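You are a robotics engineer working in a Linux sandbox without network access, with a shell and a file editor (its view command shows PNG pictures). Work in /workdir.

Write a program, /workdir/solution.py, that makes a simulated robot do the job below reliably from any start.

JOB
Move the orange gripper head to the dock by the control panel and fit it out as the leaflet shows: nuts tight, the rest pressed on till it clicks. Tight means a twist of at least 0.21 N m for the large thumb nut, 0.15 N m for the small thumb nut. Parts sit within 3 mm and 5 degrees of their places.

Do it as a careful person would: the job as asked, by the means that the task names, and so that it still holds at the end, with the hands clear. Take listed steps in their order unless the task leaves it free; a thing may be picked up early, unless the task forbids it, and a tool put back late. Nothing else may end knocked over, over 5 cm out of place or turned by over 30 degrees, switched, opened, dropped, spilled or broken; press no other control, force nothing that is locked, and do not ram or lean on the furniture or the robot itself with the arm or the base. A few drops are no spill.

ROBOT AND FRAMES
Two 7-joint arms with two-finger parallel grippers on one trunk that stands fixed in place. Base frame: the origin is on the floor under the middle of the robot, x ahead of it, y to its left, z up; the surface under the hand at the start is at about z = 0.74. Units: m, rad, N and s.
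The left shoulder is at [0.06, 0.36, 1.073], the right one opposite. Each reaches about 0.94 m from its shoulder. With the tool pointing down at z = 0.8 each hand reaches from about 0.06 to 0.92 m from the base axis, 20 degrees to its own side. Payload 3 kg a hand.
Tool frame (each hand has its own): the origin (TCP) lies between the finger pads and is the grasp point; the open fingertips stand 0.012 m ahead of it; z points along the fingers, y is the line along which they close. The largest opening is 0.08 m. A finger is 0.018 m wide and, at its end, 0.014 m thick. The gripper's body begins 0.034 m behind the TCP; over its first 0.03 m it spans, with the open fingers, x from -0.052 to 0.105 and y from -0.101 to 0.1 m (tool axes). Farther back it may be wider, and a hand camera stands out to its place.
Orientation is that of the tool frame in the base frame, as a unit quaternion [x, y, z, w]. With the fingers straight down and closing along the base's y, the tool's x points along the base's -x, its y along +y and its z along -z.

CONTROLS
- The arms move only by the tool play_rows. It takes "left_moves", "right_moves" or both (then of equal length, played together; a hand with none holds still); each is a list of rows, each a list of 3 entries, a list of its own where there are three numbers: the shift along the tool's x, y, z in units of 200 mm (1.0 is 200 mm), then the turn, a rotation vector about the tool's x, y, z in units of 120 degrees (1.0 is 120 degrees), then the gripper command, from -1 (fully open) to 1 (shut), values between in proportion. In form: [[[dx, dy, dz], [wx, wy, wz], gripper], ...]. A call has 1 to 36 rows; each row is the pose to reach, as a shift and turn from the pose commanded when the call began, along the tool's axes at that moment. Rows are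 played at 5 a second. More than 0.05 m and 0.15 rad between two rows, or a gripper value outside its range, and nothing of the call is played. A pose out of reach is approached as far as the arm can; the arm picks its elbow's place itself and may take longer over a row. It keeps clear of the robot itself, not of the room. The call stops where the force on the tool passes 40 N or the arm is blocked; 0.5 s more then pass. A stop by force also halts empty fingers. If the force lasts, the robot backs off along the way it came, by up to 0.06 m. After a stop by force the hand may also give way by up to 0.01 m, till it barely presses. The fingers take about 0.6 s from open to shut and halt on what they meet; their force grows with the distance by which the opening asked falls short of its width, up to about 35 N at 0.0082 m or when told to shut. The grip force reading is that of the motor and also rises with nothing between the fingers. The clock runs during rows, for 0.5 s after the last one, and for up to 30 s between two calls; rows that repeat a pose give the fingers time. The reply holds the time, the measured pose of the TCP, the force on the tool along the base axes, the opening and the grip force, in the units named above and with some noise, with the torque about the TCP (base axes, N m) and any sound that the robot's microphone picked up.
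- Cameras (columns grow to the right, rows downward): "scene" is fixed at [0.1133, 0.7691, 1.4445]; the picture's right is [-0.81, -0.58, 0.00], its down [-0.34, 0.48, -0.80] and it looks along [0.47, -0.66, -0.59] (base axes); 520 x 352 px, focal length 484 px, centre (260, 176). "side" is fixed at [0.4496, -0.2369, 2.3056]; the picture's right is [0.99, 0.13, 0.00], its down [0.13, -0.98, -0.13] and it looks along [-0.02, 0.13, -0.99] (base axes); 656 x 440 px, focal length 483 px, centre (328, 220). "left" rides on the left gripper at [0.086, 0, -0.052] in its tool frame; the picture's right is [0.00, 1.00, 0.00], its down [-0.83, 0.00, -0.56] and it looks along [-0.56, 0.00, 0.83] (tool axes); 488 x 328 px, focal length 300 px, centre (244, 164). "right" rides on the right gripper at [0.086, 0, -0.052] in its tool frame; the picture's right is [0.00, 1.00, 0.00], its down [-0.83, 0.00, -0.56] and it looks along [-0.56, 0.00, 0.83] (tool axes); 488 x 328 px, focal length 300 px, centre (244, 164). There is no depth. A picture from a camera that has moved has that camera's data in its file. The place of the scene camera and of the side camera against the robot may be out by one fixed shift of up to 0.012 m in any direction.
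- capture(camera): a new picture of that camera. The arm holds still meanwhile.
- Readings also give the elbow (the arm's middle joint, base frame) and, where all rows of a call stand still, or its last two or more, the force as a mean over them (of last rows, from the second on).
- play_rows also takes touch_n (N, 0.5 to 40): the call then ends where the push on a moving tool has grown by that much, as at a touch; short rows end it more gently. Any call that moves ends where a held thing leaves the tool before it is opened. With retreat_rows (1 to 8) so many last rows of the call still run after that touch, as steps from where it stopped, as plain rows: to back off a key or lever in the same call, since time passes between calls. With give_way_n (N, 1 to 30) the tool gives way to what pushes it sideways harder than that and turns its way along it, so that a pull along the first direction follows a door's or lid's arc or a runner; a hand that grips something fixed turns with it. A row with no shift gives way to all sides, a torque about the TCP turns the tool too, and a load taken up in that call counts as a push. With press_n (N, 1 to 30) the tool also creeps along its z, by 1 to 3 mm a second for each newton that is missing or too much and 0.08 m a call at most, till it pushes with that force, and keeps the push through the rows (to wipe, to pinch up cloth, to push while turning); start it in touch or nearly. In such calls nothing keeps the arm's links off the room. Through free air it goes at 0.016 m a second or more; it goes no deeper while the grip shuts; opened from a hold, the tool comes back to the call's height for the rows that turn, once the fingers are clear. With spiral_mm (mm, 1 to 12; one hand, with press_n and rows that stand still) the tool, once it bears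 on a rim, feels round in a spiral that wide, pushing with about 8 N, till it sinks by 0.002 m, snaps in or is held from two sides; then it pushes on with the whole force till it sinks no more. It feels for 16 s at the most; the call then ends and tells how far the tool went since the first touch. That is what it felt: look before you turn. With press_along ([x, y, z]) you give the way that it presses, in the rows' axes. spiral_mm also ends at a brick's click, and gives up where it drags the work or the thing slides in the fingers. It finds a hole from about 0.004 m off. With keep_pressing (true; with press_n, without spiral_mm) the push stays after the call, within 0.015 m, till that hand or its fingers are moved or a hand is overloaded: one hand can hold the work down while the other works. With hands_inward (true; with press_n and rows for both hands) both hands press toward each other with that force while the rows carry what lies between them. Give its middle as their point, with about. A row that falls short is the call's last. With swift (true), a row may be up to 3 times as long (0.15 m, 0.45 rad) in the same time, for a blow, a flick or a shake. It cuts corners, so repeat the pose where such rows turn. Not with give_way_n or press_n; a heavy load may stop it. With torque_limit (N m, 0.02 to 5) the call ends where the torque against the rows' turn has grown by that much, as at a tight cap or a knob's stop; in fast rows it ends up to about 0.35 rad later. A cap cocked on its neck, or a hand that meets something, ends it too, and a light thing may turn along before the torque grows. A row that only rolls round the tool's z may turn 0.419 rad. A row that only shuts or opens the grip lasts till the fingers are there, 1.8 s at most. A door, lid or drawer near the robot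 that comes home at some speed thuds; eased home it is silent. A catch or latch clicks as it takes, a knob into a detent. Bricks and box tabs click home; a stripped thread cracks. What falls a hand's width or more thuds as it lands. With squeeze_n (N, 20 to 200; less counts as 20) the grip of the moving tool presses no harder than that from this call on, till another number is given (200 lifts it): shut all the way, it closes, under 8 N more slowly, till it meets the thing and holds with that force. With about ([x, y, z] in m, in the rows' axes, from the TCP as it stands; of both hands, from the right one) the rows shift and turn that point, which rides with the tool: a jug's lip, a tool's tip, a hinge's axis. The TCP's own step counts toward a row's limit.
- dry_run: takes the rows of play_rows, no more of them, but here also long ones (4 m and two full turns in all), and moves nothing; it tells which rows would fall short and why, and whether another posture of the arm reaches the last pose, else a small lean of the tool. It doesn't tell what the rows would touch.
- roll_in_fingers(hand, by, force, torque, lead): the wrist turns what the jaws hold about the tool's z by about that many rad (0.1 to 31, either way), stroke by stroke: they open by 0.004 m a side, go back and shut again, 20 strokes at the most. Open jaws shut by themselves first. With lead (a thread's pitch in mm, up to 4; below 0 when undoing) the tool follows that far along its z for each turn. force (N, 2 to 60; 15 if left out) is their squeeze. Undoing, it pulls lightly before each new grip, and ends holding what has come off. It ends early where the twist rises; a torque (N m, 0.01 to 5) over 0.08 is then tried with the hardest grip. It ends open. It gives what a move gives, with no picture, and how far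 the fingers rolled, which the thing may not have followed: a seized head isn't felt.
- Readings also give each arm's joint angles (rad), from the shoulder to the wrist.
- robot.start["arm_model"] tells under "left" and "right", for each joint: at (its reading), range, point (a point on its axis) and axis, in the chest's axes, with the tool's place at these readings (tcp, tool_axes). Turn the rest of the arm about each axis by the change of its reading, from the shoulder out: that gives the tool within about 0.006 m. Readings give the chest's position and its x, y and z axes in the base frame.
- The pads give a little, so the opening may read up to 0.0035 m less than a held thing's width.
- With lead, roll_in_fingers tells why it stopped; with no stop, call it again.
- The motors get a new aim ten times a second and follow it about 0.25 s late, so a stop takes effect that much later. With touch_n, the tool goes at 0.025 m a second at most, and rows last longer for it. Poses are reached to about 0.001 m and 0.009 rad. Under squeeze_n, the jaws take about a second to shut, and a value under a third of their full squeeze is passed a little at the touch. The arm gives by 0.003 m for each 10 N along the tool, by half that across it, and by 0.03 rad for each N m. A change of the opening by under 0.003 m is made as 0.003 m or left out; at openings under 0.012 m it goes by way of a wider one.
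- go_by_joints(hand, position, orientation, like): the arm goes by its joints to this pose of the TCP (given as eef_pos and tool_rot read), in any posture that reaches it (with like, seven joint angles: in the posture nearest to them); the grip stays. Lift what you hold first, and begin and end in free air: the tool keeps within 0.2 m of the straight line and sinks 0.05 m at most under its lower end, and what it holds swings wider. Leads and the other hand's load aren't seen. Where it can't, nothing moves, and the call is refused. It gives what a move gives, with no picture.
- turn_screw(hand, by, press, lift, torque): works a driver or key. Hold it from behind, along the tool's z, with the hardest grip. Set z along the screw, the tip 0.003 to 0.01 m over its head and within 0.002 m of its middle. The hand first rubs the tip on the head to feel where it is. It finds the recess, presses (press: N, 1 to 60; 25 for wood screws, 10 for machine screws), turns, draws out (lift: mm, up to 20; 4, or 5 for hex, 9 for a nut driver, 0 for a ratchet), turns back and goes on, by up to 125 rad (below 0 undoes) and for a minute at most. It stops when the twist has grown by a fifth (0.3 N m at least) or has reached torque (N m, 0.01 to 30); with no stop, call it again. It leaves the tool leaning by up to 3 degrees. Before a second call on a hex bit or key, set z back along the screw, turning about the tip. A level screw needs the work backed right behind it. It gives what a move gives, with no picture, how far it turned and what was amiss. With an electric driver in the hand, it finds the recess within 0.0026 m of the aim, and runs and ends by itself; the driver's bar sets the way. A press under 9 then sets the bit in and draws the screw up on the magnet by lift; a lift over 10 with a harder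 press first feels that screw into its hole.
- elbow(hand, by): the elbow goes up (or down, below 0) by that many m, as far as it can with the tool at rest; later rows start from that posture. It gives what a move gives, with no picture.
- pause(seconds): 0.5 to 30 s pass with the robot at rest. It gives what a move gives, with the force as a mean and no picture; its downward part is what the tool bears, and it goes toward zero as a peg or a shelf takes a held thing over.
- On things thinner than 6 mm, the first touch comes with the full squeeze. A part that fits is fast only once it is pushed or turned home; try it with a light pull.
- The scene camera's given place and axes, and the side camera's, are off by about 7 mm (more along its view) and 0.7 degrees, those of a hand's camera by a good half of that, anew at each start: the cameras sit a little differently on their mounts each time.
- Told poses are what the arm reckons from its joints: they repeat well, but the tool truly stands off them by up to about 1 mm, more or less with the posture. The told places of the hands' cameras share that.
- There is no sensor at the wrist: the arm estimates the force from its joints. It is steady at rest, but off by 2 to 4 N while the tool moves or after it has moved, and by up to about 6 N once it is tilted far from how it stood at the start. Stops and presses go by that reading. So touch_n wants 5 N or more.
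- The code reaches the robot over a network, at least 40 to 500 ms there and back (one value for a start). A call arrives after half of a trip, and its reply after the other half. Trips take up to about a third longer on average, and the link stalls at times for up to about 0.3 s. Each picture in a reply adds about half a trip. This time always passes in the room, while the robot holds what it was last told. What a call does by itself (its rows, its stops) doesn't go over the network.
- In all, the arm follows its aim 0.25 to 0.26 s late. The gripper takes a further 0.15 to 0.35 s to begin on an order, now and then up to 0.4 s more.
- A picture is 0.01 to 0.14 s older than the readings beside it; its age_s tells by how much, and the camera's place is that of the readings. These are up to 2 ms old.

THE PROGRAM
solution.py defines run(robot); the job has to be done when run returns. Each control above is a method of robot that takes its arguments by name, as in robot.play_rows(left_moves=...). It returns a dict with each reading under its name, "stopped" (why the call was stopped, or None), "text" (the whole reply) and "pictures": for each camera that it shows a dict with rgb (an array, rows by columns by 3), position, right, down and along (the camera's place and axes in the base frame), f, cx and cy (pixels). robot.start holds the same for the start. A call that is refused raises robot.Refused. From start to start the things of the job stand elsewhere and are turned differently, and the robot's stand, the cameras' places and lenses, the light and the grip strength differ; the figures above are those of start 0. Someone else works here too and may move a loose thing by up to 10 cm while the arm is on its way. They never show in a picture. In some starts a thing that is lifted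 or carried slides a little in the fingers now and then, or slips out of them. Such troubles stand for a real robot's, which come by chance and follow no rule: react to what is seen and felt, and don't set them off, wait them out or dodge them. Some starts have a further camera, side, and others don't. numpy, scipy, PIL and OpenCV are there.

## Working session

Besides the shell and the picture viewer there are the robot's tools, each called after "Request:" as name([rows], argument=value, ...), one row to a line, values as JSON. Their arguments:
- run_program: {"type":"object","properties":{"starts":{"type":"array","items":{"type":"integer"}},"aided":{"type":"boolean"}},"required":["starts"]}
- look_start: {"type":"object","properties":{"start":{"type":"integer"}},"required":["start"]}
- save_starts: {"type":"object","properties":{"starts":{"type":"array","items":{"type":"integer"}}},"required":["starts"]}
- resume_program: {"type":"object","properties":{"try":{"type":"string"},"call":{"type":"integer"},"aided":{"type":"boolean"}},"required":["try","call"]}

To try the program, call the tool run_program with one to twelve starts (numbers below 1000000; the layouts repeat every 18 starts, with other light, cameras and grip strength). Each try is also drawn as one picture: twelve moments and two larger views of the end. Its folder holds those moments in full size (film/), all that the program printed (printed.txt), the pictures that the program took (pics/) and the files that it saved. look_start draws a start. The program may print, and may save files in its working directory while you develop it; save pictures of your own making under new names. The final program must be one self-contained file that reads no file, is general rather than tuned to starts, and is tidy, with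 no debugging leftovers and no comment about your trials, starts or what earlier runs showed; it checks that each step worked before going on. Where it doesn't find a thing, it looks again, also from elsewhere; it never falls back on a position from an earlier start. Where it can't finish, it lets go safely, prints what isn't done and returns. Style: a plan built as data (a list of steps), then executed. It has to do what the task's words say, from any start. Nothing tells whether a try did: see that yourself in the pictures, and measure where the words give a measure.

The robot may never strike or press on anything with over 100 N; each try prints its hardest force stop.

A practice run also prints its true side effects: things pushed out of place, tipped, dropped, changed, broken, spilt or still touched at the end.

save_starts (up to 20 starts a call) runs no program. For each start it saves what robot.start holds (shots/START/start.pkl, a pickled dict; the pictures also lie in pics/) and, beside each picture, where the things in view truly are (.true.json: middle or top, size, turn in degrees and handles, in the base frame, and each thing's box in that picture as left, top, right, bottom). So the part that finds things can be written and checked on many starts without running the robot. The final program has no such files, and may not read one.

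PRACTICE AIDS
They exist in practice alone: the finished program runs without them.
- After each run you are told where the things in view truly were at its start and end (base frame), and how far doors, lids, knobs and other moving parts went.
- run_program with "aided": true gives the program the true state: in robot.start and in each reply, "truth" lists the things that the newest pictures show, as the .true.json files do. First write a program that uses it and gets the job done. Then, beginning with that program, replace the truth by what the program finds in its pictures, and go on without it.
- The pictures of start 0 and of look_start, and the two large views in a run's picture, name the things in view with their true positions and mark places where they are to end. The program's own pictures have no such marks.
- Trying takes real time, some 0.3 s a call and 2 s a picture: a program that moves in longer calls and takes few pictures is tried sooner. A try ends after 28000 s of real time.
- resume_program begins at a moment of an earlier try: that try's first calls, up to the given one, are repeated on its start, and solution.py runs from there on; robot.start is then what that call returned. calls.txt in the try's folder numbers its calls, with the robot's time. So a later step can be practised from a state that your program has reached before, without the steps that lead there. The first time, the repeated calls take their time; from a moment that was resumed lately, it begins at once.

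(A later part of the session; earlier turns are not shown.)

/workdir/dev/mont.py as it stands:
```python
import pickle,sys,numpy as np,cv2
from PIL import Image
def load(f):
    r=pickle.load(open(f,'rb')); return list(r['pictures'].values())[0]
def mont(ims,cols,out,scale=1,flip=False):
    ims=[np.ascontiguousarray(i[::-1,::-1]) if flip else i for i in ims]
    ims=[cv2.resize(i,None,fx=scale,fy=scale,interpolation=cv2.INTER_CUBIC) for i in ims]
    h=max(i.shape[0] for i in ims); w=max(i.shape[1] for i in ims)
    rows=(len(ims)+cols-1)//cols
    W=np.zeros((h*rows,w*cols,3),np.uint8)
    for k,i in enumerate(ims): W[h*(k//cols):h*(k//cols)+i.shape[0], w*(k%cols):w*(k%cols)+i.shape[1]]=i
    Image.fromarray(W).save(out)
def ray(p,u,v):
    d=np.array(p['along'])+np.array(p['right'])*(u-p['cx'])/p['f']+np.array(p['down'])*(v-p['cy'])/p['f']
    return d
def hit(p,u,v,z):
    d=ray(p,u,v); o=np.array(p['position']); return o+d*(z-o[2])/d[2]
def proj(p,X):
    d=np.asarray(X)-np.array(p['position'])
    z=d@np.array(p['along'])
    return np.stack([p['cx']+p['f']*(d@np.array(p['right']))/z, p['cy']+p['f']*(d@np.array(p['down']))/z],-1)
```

View /workdir/tmp/a.png

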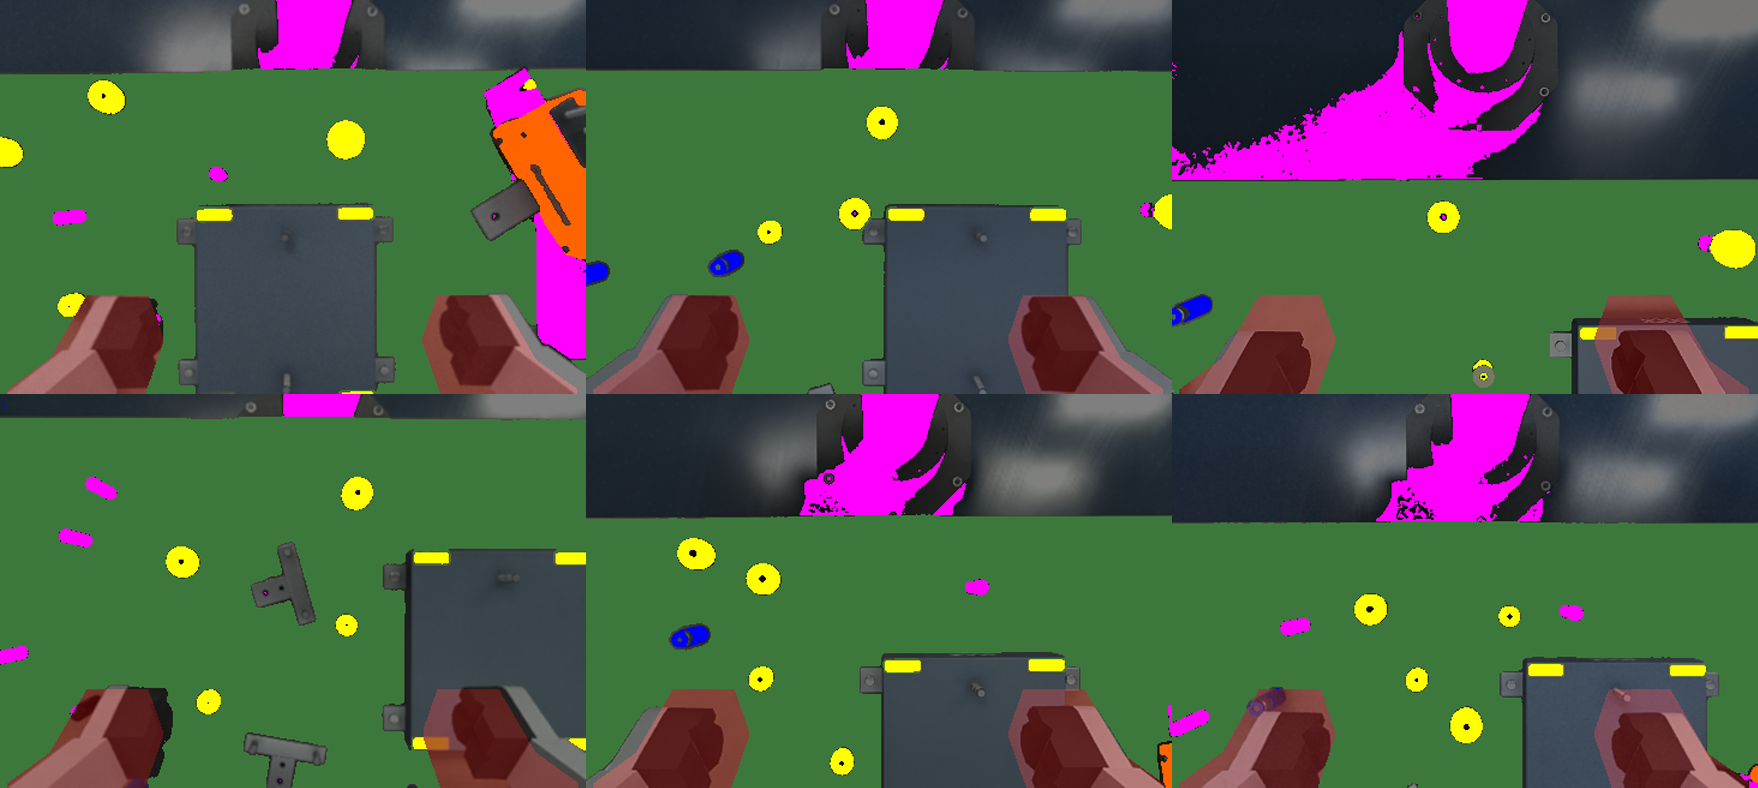

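```bash
cd /workdir && ls . src dev runs && cat src/00_head.py src/05_shapes.py src/10_arm.py
```

```text
.:
dev
pics
runs
shots
solution.py
src
start0
tmp

dev:
base.py
e1.py
e2.py
e3.py
e4.py
geo.py
mont.py
off.py
rec.py

runs:
002_start1
003_start3
004_start3
005_start0
006_start18
006_start19
006_start20
006_start21
006_start22
006_start23
007_start24
007_start25
007_start26
007_start27
007_start28
007_start29
007_start30
007_start31
007_start32
007_start33
007_start34
007_start35

src:
00_head.py
05_shapes.py
10_arm.py
20_vision.py
30_find.py
"""Mount the orange gripper head on the dock and fit it out as the leaflet shows.

Both hand cameras are first calibrated on the dock's yellow marks. Every part is
then found by colour, measured by fitting its edges, measured again in the fingers,
and set in its place under force control. Lengths are in metres, angles in radians,
and a pose is a 4 x 4 matrix in the base frame.
"""
import itertools
import math
from dataclasses import dataclass
from functools import cached_property

import cv2
import numpy as np
from scipy.optimize import least_squares
from scipy.spatial.transform import Rotation

TABLE = 0.74
DOCK_TOP = TABLE + 0.020


class Trouble(Exception):
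    """An attempt at a step did not work out."""


# ---------------------------------------------------------------- geometry

def pose(position=(0, 0, 0), rotvec=(0, 0, 0)):
    result = np.eye(4)
    result[:3, :3] = Rotation.from_rotvec(np.array(rotvec, float)).as_matrix()
    result[:3, 3] = position
    return result


def level(x, y, z, yaw=0.0):
    return pose((x, y, z), (0, 0, yaw))


def raised(frame, height):
    return level(0, 0, height) @ frame


def at_height(frame, z):
    return raised(frame, z - frame[2, 3])


def apply(frame, points):
    return np.asarray(points) @ frame[:3, :3].T + frame[:3, 3]


def inverse(frame):
    return np.linalg.inv(frame)


def rotvec_of(frame):
    return Rotation.from_matrix(frame[:3, :3]).as_rotvec()


def yaw_of(frame):
    return math.atan2(-frame[0, 1], frame[1, 1])


def tilt_of(frame):
    """The angle between the frame's z axis and the vertical, up or down."""
    return math.acos(min(1.0, abs(frame[2, 2])))


def wrap(angle, period=2 * math.pi):
    return (angle + period / 2) % period - period / 2


def length(vector):
    return float(np.linalg.norm(vector))


def apart(a, b):
    """The distance between two poses, seen from above."""
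    return length(a[:2, 3] - b[:2, 3])


DOWN = pose(rotvec=(0, math.pi, 0))


def tool_at(x, y, z, yaw=0.0, lean=0.0):
    """The tool pointing down; at yaw 0 its camera is on the robot's side and looks ahead."""
    return level(x, y, z, yaw) @ DOWN @ pose(rotvec=(0, lean, 0))


# ---------------------------------------------------------------- shapes

# Colour weights that are high inside a thing and low beside it; ANY takes every change of colour.
ANY, DARK, YELLOW = (0, 0, 0), (-0.33, -0.33, -0.33), (0.7, 0.3, -1.0)
BLUE, ORANGE = (-0.8, -0.2, 1.0), (0.8, -0.6, -0.2)


def millimetres(values):
    return np.array(values, float) / 1000


def block(x, y, z):
    """The corners of a box, from its ranges in mm."""
    return millimetres(list(itertools.product(x, y, z)))


def ring(radius, z, x=0, y=0, count=36):
    angles = np.linspace(0, 2 * math.pi, count, endpoint=False)
    return millimetres(np.column_stack([x + radius * np.cos(angles), y + radius * np.sin(angles),
                                        np.full(count, z)]))


def turned(*profile, x=0, y=0):
    """Points on a convex round piece, from pairs of radius and height in mm."""
    return np.vstack([ring(radius, z, x, y) for radius, z in profile])


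def rounded(corners, radius):
    directions = np.array([d for d in itertools.product((-1, -0.4, 0, 0.4, 1), repeat=3) if max(map(abs, d)) == 1])
    directions = directions / np.linalg.norm(directions, axis=1, keepdims=True)
    inner = corners - np.sign(corners - corners.mean(0)) * radius / 1000
    return (inner[:, None] + directions * radius / 1000).reshape(-1, 3)


def flat(z, *corners):
    return millimetres([(x, y, z) for x, y in corners])


@dataclass(eq=False)
class Edge:
    """A closed line to look for: a flat loop (anticlockwise) or the outline of a convex piece."""
    points: np.ndarray
    tint: tuple
    solid: bool = False
    hidden_by: tuple = ()


@dataclass(eq=False)
class Kind:
    """A kind of part. Its frame lies in the middle of its foot, with z up."""
    name: str
    colour: str
    pieces: list
    edges: list
    width: float
    grip_point: tuple
    round: bool = True

    @property
    def height(self):
        return max(piece[:, 2].max() for piece in self.pieces)


def thumb_nut(name, diameter, height, collar, bore, grip_z):
    body = turned((diameter / 2, 4), (diameter / 2, height))
    edges = [Edge(body, YELLOW, True), Edge(ring(bore / 2, height), DARK)]
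    return Kind(name, "yellow", [body, turned((collar / 2, 0), (collar / 2, 4))], edges,
                diameter / 1000, (0, 0, grip_z / 1000))


def make_tip():
    body = turned((8, 0), (8, 32), (6.2, 34))
    return Kind("black finger tip", "black", [body], [Edge(body, DARK, True)], 0.016, (0, 0, 0.029))


def make_coupling():
    sleeve, neck, cap = turned((9, 0), (9, 25)), turned((7.5, 25), (7.5, 34)), turned((7, 32), (7, 34))
    edges = [Edge(sleeve, BLUE, True, (neck,)), Edge(cap, BLUE, True)]
    return Kind("blue air coupling", "blue", [sleeve, neck], edges, 0.018, (0, 0, 0.023))


def make_pusher():
    cap, foot = turned((16, 30), (16, 39), (15, 40)), turned((8.5, 0), (8.5, 16))
    spring = turned((7, 16), (7, 30))
    edges = [Edge(cap, YELLOW, True), Edge(foot, DARK, True, (cap, spring))]
    return Kind("yellow part pusher", "yellow", [cap, foot, spring], edges, 0.032, (0, 0, 0.038))


def make_finger():
    top = flat(14.7, (-25, -39), (-9.5, -39), (-9.5, -11), (25, -11), (25, 11), (-9.5, 11), (-9.5, 39), (-25, 39))
    pins = tuple(turned((4, 15), (4, 28), x=-17, y=y) for y in (-30, 30))
    pieces = [block((-25, -9.5), (-39, 39), (0, 15)), block((-9.5, 25), (-11, 11), (0, 15)), *pins]
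    edges = [Edge(top, ANY, False, pins), Edge(ring(3, 14.7, -2), DARK, False, pins),
             Edge(ring(3.5, 14.7, 14), DARK, False, pins)]
    return Kind("gripper finger", "metal", pieces, edges, 0.022, (0.005, 0, 0.015), round=False)


def make_head():
    body = rounded(block((-69, 69), (-28, 28), (0, 56)), 3)
    bar = block((-16, 16), (-84, 84), (0, 8))
    ends = tuple(block((69 * s, 108 * s), (-15, 15), (0, 30)) for s in (-1, 1))
    jaws = tuple(block((14.5 * s, 69 * s), (-11, 11), (56, 62)) for s in (-1, 1))
    studs = tuple(turned((3, 62), (3, 87), x=58 * s) for s in (-1, 1))
    pins = (turned((4.5, 56), (4.5, 68)), *(turned((2.5, 62), (2.5, 68), x=42 * s) for s in (-1, 1)))
    nipples = tuple(turned((3.5, 30), (3.5, 43), x=93 * s) for s in (-1, 1))
    edges = [Edge(body, ORANGE, True, (*jaws, *studs, *ends)),
             Edge(flat(8, (-16, -84), (16, -84), (16, 84), (-16, 84)), ANY, False, (body,))]
    edges += [Edge(ring(4.5, 8, y=68 * s), DARK, False, (body,)) for s in (-1, 1)]
    edges += [Edge(jaw, tuple(-w for w in ORANGE), True, (*studs, *pins)) for jaw in jaws]
    return Kind("orange gripper head", "orange", [body, bar, *ends, *jaws, *studs, *pins, *nipples], edges,
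                0.056, (0, 0, 0.049), round=False)


HEAD, FINGER, PUSHER, TIP, COUPLING = make_head(), make_finger(), make_pusher(), make_tip(), make_coupling()
LARGE_NUT = thumb_nut("large thumb nut", 30, 20, 20, 8, 19)
SMALL_NUT = thumb_nut("small thumb nut", 21, 18, 14, 6, 18)
SMALL_KINDS = (LARGE_NUT, SMALL_NUT, FINGER, PUSHER, TIP, COUPLING)

MARK_MIDDLES = millimetres(list(itertools.product((-88, 88), (-67, 67), (0,))))
DOCK_EDGES = [Edge(flat(0, (-6, -17), (6, -17), (6, 17), (-6, 17)) + middle, (0.6, 0.5, -0.3))
              for middle in MARK_MIDDLES]


def finger_pieces(opening):
    """The robot's own two fingers, in the tool frame."""
    half = opening * 500
    pieces = []
    for s in (-1, 1):
        pieces.append(block((-9, 9), (half * s, (half + 14.5) * s), (-6, 12)))
        pieces.append(np.vstack([block((-9, 9), ((half + 8) * s, (half + 14.5) * s), (-6,)),
                                 block((-10, 10), ((half + 10) * s, (half + 27) * s), (-34, -24))]))
    return pieces


# ---------------------------------------------------------------- arms

CAMERA_OFFSET = np.array([0.0865, 0.0, -0.0526])
CAMERA_LEAN = 0.5975
CAMERA_ON_TOOL = pose(CAMERA_OFFSET, (0, -CAMERA_LEAN, 0)) @ level(0, 0, 0, math.pi / 2)
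FULL_OPENING = 0.08
SHUT = 0.0
REACH = 0.775
WRIST_RANGE = 2.65
TRAVEL_Z = 0.95


class Arm:
    """One arm with its gripper and its camera."""

    def __init__(self, robot, name):
        self.robot, self.name = robot, name
        self.side = 1 if name == "left" else -1
        self.shoulder = np.array([0.06, 0.36 * self.side])
        self.asked_opening = FULL_OPENING
        self.mount = np.eye(4)
        self.note(robot.start)

    def note(self, reply):
        self.reply = reply
        self.pose = pose(reply[self.name + "_eef_pos"],
                         Rotation.from_quat(reply[self.name + "_tool_rot"]).as_rotvec())
        self.opening = reply[self.name + "_opening"]
        self.force = np.array(reply[self.name + "_contact_force"])
        self.torque = np.array(reply[self.name + "_torque"])
        return reply

    def stretch(self, frame):
        return length(frame[:2, 3] - self.shoulder)

    def bearing(self, frame):
        x, y = frame[:2, 3] - self.shoulder
        return math.atan2(y, x)

    def wrist(self, tool):
        """How far this pose turns the wrist from the middle of its range."""
        return wrap(yaw_of(tool) - self.bearing(tool) + self.side * math.pi / 4)

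    def reaches(self, tool):
        return self.stretch(tool) <= REACH and abs(self.wrist(tool)) <= WRIST_RANGE

    def rows(self, steps, **options):
        """Play steps, each a pose relative to the commanded one and an opening."""
        rows = [[(step[:3, 3] / 0.2).tolist(), (rotvec_of(step) / math.radians(120)).tolist(),
                 1 - 2 * float(opening) / FULL_OPENING] for step, opening in steps]
        self.asked_opening = steps[-1][1]
        return self.note(self.robot.play_rows(**{self.name + "_moves": rows}, **options))

    def path(self, goal, stride):
        """Poses on the straight line to goal, the wrist turning the way that its range allows."""
        start = self.pose
        shift = goal[:3, 3] - start[:3, 3]
        swing = (self.wrist(goal) + self.bearing(goal)) - (self.wrist(start) + self.bearing(start))
        if abs(wrap(swing)) < 0.2 and abs(self.wrist(goal)) > WRIST_RANGE:
            swing = wrap(swing)
        rest = rotvec_of(inverse(level(0, 0, 0, swing) @ start) @ goal)
        count = max(1, math.ceil(length(shift) / stride), math.ceil((abs(swing) + length(rest)) / 0.135))
        poses = []
        for part in np.arange(1, count + 1) / count:
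            frame = level(0, 0, 0, swing * part) @ start @ pose(rotvec=rest * part)
            frame[:3, 3] = start[:3, 3] + shift * part
            poses.append(frame)
        return poses

    def move(self, goal, opening=None, stride=0.04, hold=0, **options):
        """Move in a straight line; tells whether the way was free."""
        opening = self.asked_opening if opening is None else opening
        while True:
            poses = self.path(goal, stride)
            turning = length(rotvec_of(inverse(poses[0]) @ self.pose)) * len(poses)
            most = 20 if turning > 2.8 else 36 - hold
            back = inverse(self.pose)
            batch = poses[:most] + [goal] * (hold if len(poses) <= most else 0)
            if self.rows([(back @ frame, opening) for frame in batch], **options)["stopped"]:
                return False
            if len(poses) <= most or apart(self.pose, batch[-1]) > 0.02:
                return True

    def settle(self, goal, within=0.0004):
        """Move to goal and take out what the arm falls short by."""
        for _ in range(5):
            if not self.move(goal, stride=0.02, hold=1):
                raise Trouble("the hand met something")
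            error = inverse(goal) @ self.pose
            if length(error[:2, 3]) < within and abs(error[2, 3]) < 0.001 and length(rotvec_of(error)) < 0.006:
                return
        if length(error[:3, 3]) > 0.002 or length(rotvec_of(error)) > 0.02:
            raise Trouble("the hand cannot get there")

    def travel(self, goal, opening=None, height=TRAVEL_Z):
        """Go up, over everything on the bench, and down to goal."""
        stops = []
        if self.pose[2, 3] < height - 0.005:
            stops.append((at_height(self.pose, height), None))
        if goal[2, 3] < height - 0.005:
            stops.append((at_height(goal, height), opening))
        for frame, width in stops + [(goal, opening)]:
            if not self.move(frame, width):
                raise Trouble("the hand met something")

    def park(self):
        self.travel(tool_at(0.36, 0.5 * self.side, 1.05))

    def grip(self, opening, **options):
        return self.rows([(np.eye(4), opening)] * 2, **options)

    def aimed_at(self, point, distance, yaw, lean):
        """The tool pose whose camera has the point in its middle, pulled within reach."""
        tool = tool_at(0, 0, 0, yaw, lean)
        tool[:3, 3] = np.asarray(point) - apply(tool @ CAMERA_ON_TOOL, (0, 0, distance))
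        return self.within_reach(tool)

    def within_reach(self, tool):
        wrist = tool @ level(0, 0, -0.2)
        excess = max(0.0, self.stretch(wrist) - (REACH - 0.02))
        bearing = self.bearing(wrist)
        return level(-excess * math.cos(bearing), -excess * math.sin(bearing), 0) @ tool

    def look(self):
        return Shot(self.robot.capture(camera=self.name)["pictures"][self.name], self)
```

```bash
cd /workdir && cat src/20_vision.py src/30_find.py
```

```text
# ---------------------------------------------------------------- pictures

class Shot:
    """A hand camera's picture, with the pose of the tool that it was taken from."""

    def __init__(self, picture, arm):
        self.arm, self.opening = arm, arm.opening
        self.rgb = np.asarray(picture["rgb"], np.float32)
        self.focal = picture["f"]
        self.centre = np.array([picture["cx"], picture["cy"]]) - 0.5
        axes = np.column_stack([picture["right"], picture["down"], picture["along"]])
        self.tool = pose(rotvec=Rotation.from_matrix(axes).as_rotvec()) @ inverse(CAMERA_ON_TOOL)
        self.tool[:3, 3] = arm.pose[:3, 3]

    @property
    def camera(self):
        return self.tool @ CAMERA_ON_TOOL @ self.arm.mount

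    def project(self, points):
        camera = self.camera
        local = (np.asarray(points) - camera[:3, 3]) @ camera[:3, :3]
        return self.centre + self.focal * local[..., :2] / np.maximum(local[..., 2:], 1e-3)

    def rays(self, pixels):
        flat = (np.asarray(pixels, float) - self.centre) / self.focal
        return np.concatenate([flat, np.ones_like(flat[..., :1])], -1) @ self.camera[:3, :3].T

    def on_plane(self, pixels, z):
        rays, origin = self.rays(pixels), self.camera[:3, 3]
        return origin + rays * (z - origin[2]) / np.minimum(rays[..., 2:], -1e-3)

    def hull(self, points):
        return cv2.convexHull(self.project(points).astype(np.float32))[:, 0]

    def outside(self, pixels, points, margin):
        """Which pixels lie clear of the convex piece that the points span."""
        hull = self.hull(points)
        return np.array([cv2.pointPolygonTest(hull, (float(u), float(v)), True) < -margin for u, v in pixels], bool)

    def shows(self, pixels, margin=4):
        """Which pixels lie inside the picture and clear of the robot's fingers."""
        size = np.array(self.rgb.shape[1::-1])
        return ((pixels > margin) & (pixels < size - 1 - margin)).all(-1) & (self.sample(self.blind, pixels) == 0)

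    @staticmethod
    def sample(image, pixels, how=cv2.INTER_LINEAR):
        grid = np.asarray(pixels, np.float32).reshape(len(pixels), -1, 2)
        values = cv2.remap(image, grid[..., 0], grid[..., 1], how, borderMode=cv2.BORDER_REPLICATE)
        return values.reshape(np.shape(pixels)[:-1] + image.shape[2:])

    def paint(self, pieces):
        mask = np.zeros(self.rgb.shape[:2], np.uint8)
        for points in pieces:
            corners = np.clip(self.hull(points), -2000, 2000)
            cv2.fillConvexPoly(mask, np.round(corners * 8).astype(np.int32), 1, shift=3)
        return mask

    @cached_property
    def blind(self):
        mask = self.paint([apply(self.tool, piece) for piece in finger_pieces(self.opening)])
        return cv2.dilate(mask, np.ones((7, 7), np.uint8))

    @cached_property
    def raw_tones(self):
        """Redness, blueness and brightness, all logarithmic."""
        red, green, blue = np.moveaxis(cv2.GaussianBlur(self.rgb, (0, 0), 0.7) + 4, 2, 0)
        return np.log(np.dstack([red / green, blue / green, (red + green + blue) / 3]))

    @cached_property
    def bench_tones(self):
        smooth = cv2.blur(self.raw_tones, (5, 5))
        red, blue, bright = np.moveaxis(smooth, 2, 0)
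        beige = (abs(red - 0.06) < 0.2) & (abs(blue + 0.22) < 0.26) & (red - blue > 0.02) & (abs(bright - 4.7) < 0.7)
        return np.median(smooth[beige], 0) if beige.sum() > 2000 else np.float32([0.04, -0.18, 4.7])

    @cached_property
    def balanced(self):
        """The picture scaled so that the bench is a middling grey."""
        red, blue, bright = self.bench_tones
        return self.rgb * np.exp(np.float32([-red, 0, -blue]) + 4.8 - bright)

    @cached_property
    def tones(self):
        """The tones against those of the bench near by."""
        tones = self.raw_tones - self.bench_tones
        weight = (abs(cv2.blur(tones, (5, 5))) < (0.05, 0.1, 0.5)).all(2).astype(np.float32)[..., None]
        total = cv2.GaussianBlur(np.dstack([tones * weight, weight]), (0, 0), 20)
        return tones - total[..., :3] / (total[..., 3:] + 0.02)

    @cached_property
    def masks(self):
        red, blue, bright = np.moveaxis(self.tones, 2, 0)
        masks = {"yellow": (blue < -0.27) & (red > -0.1) & (red < 0.45) & (bright > -1.5),
                 "orange": (red > 0.5) & (bright > -1.2),
                 "blue": (blue > 0.42) & (red < -0.15) & (bright > -1.4),
                 "black": (bright < -1.0) & (abs(blue - 0.05) < 0.35),
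                 "bench": (abs(red) < 0.07) & (blue > -0.2) & (blue < 0.07) & (bright > -0.9) & (bright < 0.25)}
        return {name: (mask & (self.blind == 0)).astype(np.uint8) for name, mask in masks.items()}

    def blobs(self, colour, least=25):
        """The patches of one colour with their holes filled, each as an array of pixels."""
        mask = cv2.morphologyEx(self.masks[colour], cv2.MORPH_CLOSE, np.ones((3, 3), np.uint8))
        found = []
        for contour in cv2.findContours(mask, cv2.RETR_EXTERNAL, cv2.CHAIN_APPROX_NONE)[0]:
            if cv2.contourArea(contour) >= least:
                filled = cv2.drawContours(np.zeros_like(mask), [contour], 0, 1, -1)
                found.append(np.argwhere(filled)[:, ::-1].astype(float))
        return found


# ---------------------------------------------------------------- fitting edges

def edge_samples(shot, frame, edges, covers=()):
    """Visible points along the edges in the thing's frame, with their inward normals in the picture and tints."""
    samples = []
    for edge in edges:
        corners = edge.points
        if edge.solid:
            pixels = shot.project(apply(frame, corners)).astype(np.float32)
            corners = corners[cv2.convexHull(pixels, clockwise=True, returnPoints=False)[:, 0]]
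        elif (shot.camera[:3, 3] - apply(frame, corners[0])) @ frame[:3, 2] < 0:
            continue
        corners = np.vstack([corners, corners[:1]])
        pixels = shot.project(apply(frame, corners))
        run = np.r_[0, np.cumsum(np.linalg.norm(np.diff(pixels, axis=0), axis=1))]
        stops = np.linspace(0, run[-1], int(np.clip(run[-1] / 3, 16, 110)), endpoint=False)
        points, before, after = (np.column_stack([np.interp(stops + shift, run, c, period=run[-1]) for c in corners.T])
                                 for shift in (0, -1.5, 1.5))
        pixels = shot.project(apply(frame, points))
        along = shot.project(apply(frame, after)) - shot.project(apply(frame, before))
        along /= np.linalg.norm(along, axis=1, keepdims=True) + 1e-9
        keep = shot.shows(pixels)
        for piece in [apply(frame, piece) for piece in edge.hidden_by] + list(covers):
            keep &= shot.outside(pixels, piece, 1.5)
        samples.append(np.hstack([points, along[:, ::-1] * (1, -1), np.tile(edge.tint, (len(points), 1))])[keep])
    return np.vstack(samples + [np.zeros((0, 8))])


def seek_edges(shot, frame, samples, reach):
    """The strongest edge within reach pixels across each sample, and whether there is one."""
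    pixels, normals, tints = shot.project(apply(frame, samples[:, :3])), samples[:, 3:5], samples[:, 5:]
    offsets = np.arange(-reach - 1, reach + 1.01, 0.25)
    across = pixels[:, None] + offsets[:, None] * normals[:, None]
    sideways = (normals[:, ::-1] * (1, -1))[:, None]
    profile = sum(shot.sample(shot.balanced, across + k * sideways, cv2.INTER_CUBIC) for k in (-1, 0, 1)) / 3
    change, offsets = profile[:, 6:] - profile[:, :-6], offsets[3:-3]
    strength = np.where(tints.any(1)[:, None], (change * tints[:, None]).sum(2), np.linalg.norm(change, axis=2) / 2)
    padded = np.pad(strength, ((0, 0), (1, 1)), constant_values=np.inf)
    peaks = (strength >= padded[:, :-2]) & (strength >= padded[:, 2:])
    best = np.clip(np.argmax(peaks * strength * np.exp(-0.5 * (offsets / reach) ** 2), 1), 1, len(offsets) - 2)
    rows = np.arange(len(best))
    left, middle, right = (strength[rows, best + k] for k in (-1, 0, 1))
    offset = offsets[best] + 0.25 * np.clip((left - right) / (2 * (left - 2 * middle + right) - 1e-6), -1, 1)
    return pixels + offset[:, None] * normals, peaks[rows, best] & (middle > 7)


def fit_edges(shots, edges, place, spread, reaches, covers=()):
    """Find the parameters for which place(parameters, shot) lays the edges onto those in the pictures.

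    They start at zero and are expected within their spread. Also gives the share of
    the visible edges that was found where it should be.
    """
    spread = np.asarray(spread, float)
    scaled, share = np.zeros(len(spread)), 0.0
    for reach in reaches:
        seen, total = [], 0
        for shot in shots:
            frame = place(scaled * spread, shot)
            samples = edge_samples(shot, frame, edges, covers)
            total += len(samples)
            if len(samples):
                pixels, found = seek_edges(shot, frame, samples, reach)
                seen.append((shot, samples[found], pixels[found]))
        if sum(len(samples) for _, samples, _ in seen) < 8:
            return scaled * spread, 0.0
        scale = max(0.5, reach / 4)

        def misses(values):
            return np.concatenate([((shot.project(apply(frame, samples[:, :3])) - pixels) * samples[:, 3:5]).sum(1)
                                   for shot, samples, pixels in seen for frame in [place(values * spread, shot)]])

        def cost(values):
            miss = misses(values) / scale
            return np.r_[0.5 * np.sign(miss) * np.sqrt(np.log1p(miss ** 2)), values]

        scaled = least_squares(cost, scaled, max_nfev=12, ftol=1e-4, diff_step=None).x
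        share = np.sum(abs(misses(scaled)) < 1.2) / total
    return scaled * spread, float(share)


def nudged(frame, change, pivot=(0, 0, 0)):
    """The frame shifted and turned (about a pivot of its own) along the base's axes."""
    middle = apply(frame, pivot)
    return pose(middle + change[:3], change[3:6]) @ pose(-middle) @ frame


def fit_pose(shots, edges, guess, shift, turn, reaches=(6, 3, 2), covers=()):
    """A thing's pose from its edges; shift and turn tell how far off the guess may be on each base axis."""
    pivot = edges[0].points.mean(0)
    spread = np.r_[np.broadcast_to(shift, 3), np.broadcast_to(turn, 3)]
    change, share = fit_edges(shots, edges, lambda values, _: nudged(guess, values, pivot), spread, reaches, covers)
    return nudged(guess, change, pivot), share


# ---------------------------------------------------------------- finding things

def find_dock(shots):
    """The dock's rough pose from the yellow marks on its corners, or None."""
    marks = []
    for shot in shots:
        for blob in shot.blobs("yellow", 60):
            spots = shot.on_plane(blob, DOCK_TOP)[:, :2].astype(np.float32)
            short, long = sorted(cv2.minAreaRect(spots)[1])
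            if 0.006 < short < 0.017 and 0.027 < long < 0.041:
                marks.append(spots.mean(0))
    best, best_count = None, 2
    for a, b in itertools.permutations(marks, 2):
        for i, j in itertools.combinations(range(4), 2):
            seen, known = b - a, (MARK_MIDDLES[j] - MARK_MIDDLES[i])[:2]
            yaw = wrap(math.atan2(seen[1], seen[0]) - math.atan2(known[1], known[0]))
            if abs(length(seen) - length(known)) > 0.012 or abs(yaw) > 0.5:
                continue
            dock = level(*(a + b) / 2, DOCK_TOP, yaw) @ pose(-(MARK_MIDDLES[i] + MARK_MIDDLES[j]) / 2)
            gaps = [min(length(mark - middle[:2]) for mark in marks) for middle in apply(dock, MARK_MIDDLES)]
            count = sum(1 - gap / 0.05 for gap in gaps if gap < 0.015)
            if count > best_count:
                best, best_count = dock, count
    return best


def calibrate(arm, shots, guess):
    """Fit how the camera sits on the hand, together with the dock's pose as this arm reckons it."""
    def place(values, _):
        arm.mount = pose(values[:3], values[3:6])
        return nudged(guess, values[6:])

    spread = [0.004, 0.004, 0.008] + [0.008] * 3 + [0.01, 0.01, 0.0005, 0.0005, 0.0005, 0.03]
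    values, share = fit_edges(shots, DOCK_EDGES, place, spread, (14, 10, 6, 3, 2, 2))
    return place(values, None), share


def find_head(shots):
    """The head's rough pose from its orange body, or None."""
    best, best_score = None, 0.0
    for shot in shots:
        for blob in shot.blobs("orange", 500):
            spots = shot.on_plane(blob, TABLE + 0.05)[:, :2].astype(np.float32)
            middle, sides, angle = cv2.minAreaRect(spots)
            yaw = math.radians(angle + (90 if sides[0] < sides[1] else 0))
            if 0.1 < max(sides) < 0.2 and 0.045 < min(sides) < 0.11:
                guess = level(*middle, TABLE + 0.006, yaw)
                frame, score = fit_head([shot], guess)
                score *= shot.shows(shot.project(apply(frame, HEAD.pieces[0]))).mean()
                if score > best_score:
                    best, best_score = frame, score
    return best


def fit_head(shots, guess):
    rough, _ = fit_pose(shots, HEAD.edges[:1], guess, (0.01, 0.01, 0.004), 0.08, (16, 8))
    return fit_pose(shots, HEAD.edges, rough, 0.005, 0.08, (8, 5, 3, 2))
```

```bash
cd /workdir && cat dev/rec.py dev/off.py dev/e4.py; ls shots/0 shots/0/pics; cat shots/0/pics/*scene*.true.json | head -c 5000
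```

```text
import pickle as _pk, time as _time
class Recorder:
    def __init__(s, robot, verbose=False):
        s._r=robot; s.start=robot.start; s.Refused=robot.Refused; s.n=0; s.f=open('log.pkl','wb'); s.verbose=verbose
        _pk.dump(('start',{},robot.start),s.f)
    def __getattr__(s,name):
        fn=getattr(s._r,name)
        def call(**kw):
            r=fn(**kw); s.n+=1; _pk.dump((name,kw,r),s.f); s.f.flush()
            if 't' in r: s.t=r['t']
            s.last=r
            return r
        return call
"""offline helpers: load the sources, replay logs"""
import glob,pickle,sys,os,json,time
sys.path.insert(0,'/workdir/dev')
from mont import mont
for _f in sorted(glob.glob('/workdir/src/*.py')): exec(compile(open(_f).read(),_f,'exec'))
np.set_printoptions(precision=4,suppress=True,linewidth=170)
def readlog(d):
    out=[]
    with open(d+'/log.pkl','rb') as f:
        while True:
            try: out.append(pickle.load(f))
            except (EOFError,pickle.UnpicklingError): return out
class Fake: pass
def shots_of(d):
    log=readlog(d); rb=Fake(); rb.start=log[0][2]
    arms={n:Arm(rb,n) for n in('left','right')}; shots=[]
    for i,(name,kw,r) in enumerate(log[1:],1):
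        if name=='capture' and kw['camera'] in arms:
            s=Shot(r['pictures'][kw['camera']],arms[kw['camera']]); s.call=i; s.truth=r.get('truth'); shots.append(s)
        elif name=='mount': arms[kw['arm']].mount=r
        elif isinstance(r,dict) and 'left_eef_pos' in r:
            for a in arms.values(): a.note(r)
    return arms,shots,log
def truth_of(start):
    things={}
    for f in glob.glob(f'/workdir/shots/{start%18}/pics/*.true.json'):
        for x in json.load(open(f))['things']: things[(x['name'],tuple(x['centre']))]=x
    return list(things.values())
def rundir(n,s): return glob.glob(f'/workdir/runs/{n:03d}_start{s}')[0]
SV=lambda s: rundir(6 if s<24 else 7,s)
def dots(s,pts,scale=2,crop=True,im=None,color=(0,255,0)):
    if im is None: im=cv2.resize(s.rgb.astype(np.uint8),None,fx=scale,fy=scale,interpolation=cv2.INTER_CUBIC)
    uv=(s.project(pts[:,:3])+.5)*scale-.5
    for u in uv:
        if np.abs(u).max()<1e4: cv2.circle(im,tuple((u*16).round().astype(int).tolist()),14,color,-1,cv2.LINE_AA,4)
    if crop:
        lo=np.maximum(uv.min(0)-30,0).astype(int); hi=(uv.max(0)+30).astype(int); im=im[lo[1]:hi[1],lo[0]:hi[0]]
    return im
SURVEY={'left':[(0.68,0.32),(0.45,0.32)],'right':[(0.42,-0.05),(0.58,-0.05),(0.74,-0.05),(0.76,-0.36),(0.60,-0.38),(0.42,-0.38)]}
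def run(robot):
    t0=_time.time()
    robot=Recorder(robot)
    for name in ('left','right'):
        a=Arm(robot,name)
        for x,y in SURVEY[name]:
            g=a.aimed_at((x,y,TABLE),0.36,0,CAMERA_LEAN)
            a.travel(g); a.look()
            e=inverse(g)@a.pose
            if length(e[:3,3])>.002: print(name,x,y,e[:3,3].round(4),rotvec_of(e).round(3))
        a.park()
    print(robot.t,_time.time()-t0)
shots/0:
pics
start.pkl

shots/0/pics:
000_left.json
000_left.png
000_left.true.json
000_right.json
000_right.png
000_right.true.json
000_scene.json
000_scene.png
000_scene.true.json
000_side.json
000_side.png
000_side.true.json
{"time_s": 0.0, "things": [{"name": "orange gripper head", "centre": [0.412, 0.198, 0.795], "size": [0.216, 0.168, 0.087], "yaw": 31.0, "tilt": 0, "foot_top_z": [0.752, 0.839], "box": [250, 232, 367, 304]}, {"name": "gripper finger", "centre": [0.629, -0.243, 0.754], "size": [0.05, 0.078, 0.028], "yaw": 71.0, "tilt": 0, "foot_top_z": [0.74, 0.768], "box": [313, 123, 339, 144]}, {"name": "gripper finger", "centre": [0.563, -0.459, 0.754], "size": [0.05, 0.078, 0.028], "yaw": 64.0, "tilt": 0, "foot_top_z": [0.74, 0.768], "box": [369, 100, 394, 119]}, {"name": "large thumb nut", "centre": [0.33, -0.229, 0.75], "size": [0.03, 0.03, 0.02], "yaw": 118.0, "tilt": 0, "foot_top_z": [0.74, 0.76], "box": [422, 169, 436, 181]}, {"name": "large thumb nut", "centre": [0.381, -0.331, 0.75], "size": [0.03, 0.03, 0.02], "yaw": 168.0, "tilt": 0, "foot_top_z": [0.74, 0.76], "box": [417, 144, 430, 155]}, {"name": "small thumb nut", "centre": [0.528, -0.267, 0.749], "size": [0.021, 0.021, 0.018], "yaw": 7.0, "tilt": 0, "foot_top_z": [0.74, 0.758], "box": [356, 139, 365, 148]}, {"name": "small thumb nut", "centre": [0.463, -0.372, 0.749], "size": [0.021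, 0.021, 0.018], "yaw": 95.0, "tilt": 0, "foot_top_z": [0.74, 0.758], "box": [395, 129, 404, 138]}, {"name": "yellow part pusher", "centre": [0.375, -0.004, 0.76], "size": [0.032, 0.032, 0.04], "yaw": 165.0, "tilt": 0, "foot_top_z": [0.74, 0.78], "box": [365, 204, 380, 225]}, {"name": "black finger tip", "centre": [0.463, -0.507, 0.757], "size": [0.016, 0.016, 0.034], "yaw": -161.0, "tilt": 0, "foot_top_z": [0.74, 0.774], "box": [414, 106, 422, 119]}, {"name": "black finger tip", "centre": [0.443, -0.265, 0.757], "size": [0.016, 0.016, 0.034], "yaw": 82.0, "tilt": 0, "foot_top_z": [0.74, 0.774], "box": [386, 145, 395, 159]}, {"name": "black finger tip", "centre": [0.404, -0.122, 0.757], "size": [0.016, 0.016, 0.034], "yaw": 124.0, "tilt": 0, "foot_top_z": [0.74, 0.774], "box": [377, 177, 386, 192]}, {"name": "black finger tip", "centre": [0.56, -0.558, 0.757], "size": [0.016, 0.016, 0.034], "yaw": -89.0, "tilt": 0, "foot_top_z": [0.74, 0.774], "box": [390, 91, 397, 103]}, {"name": "blue air coupling", "centre": [0.636, -0.438, 0.757], "size": [0.018, 0.018, 0.034], "yaw": 41.0, "tilt": 0, "foot_top_z": [0.74, 0.774], "box": [350, 98, 357, 111]}, {"name": "blue air coupling", "centre": [0.793, -0.269, 0.757], "size": [0.018, 0.018, 0.034], "yaw": 155.0, "tilt": 0, "foot_top_z": [0.74, 0.774]}]}
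```

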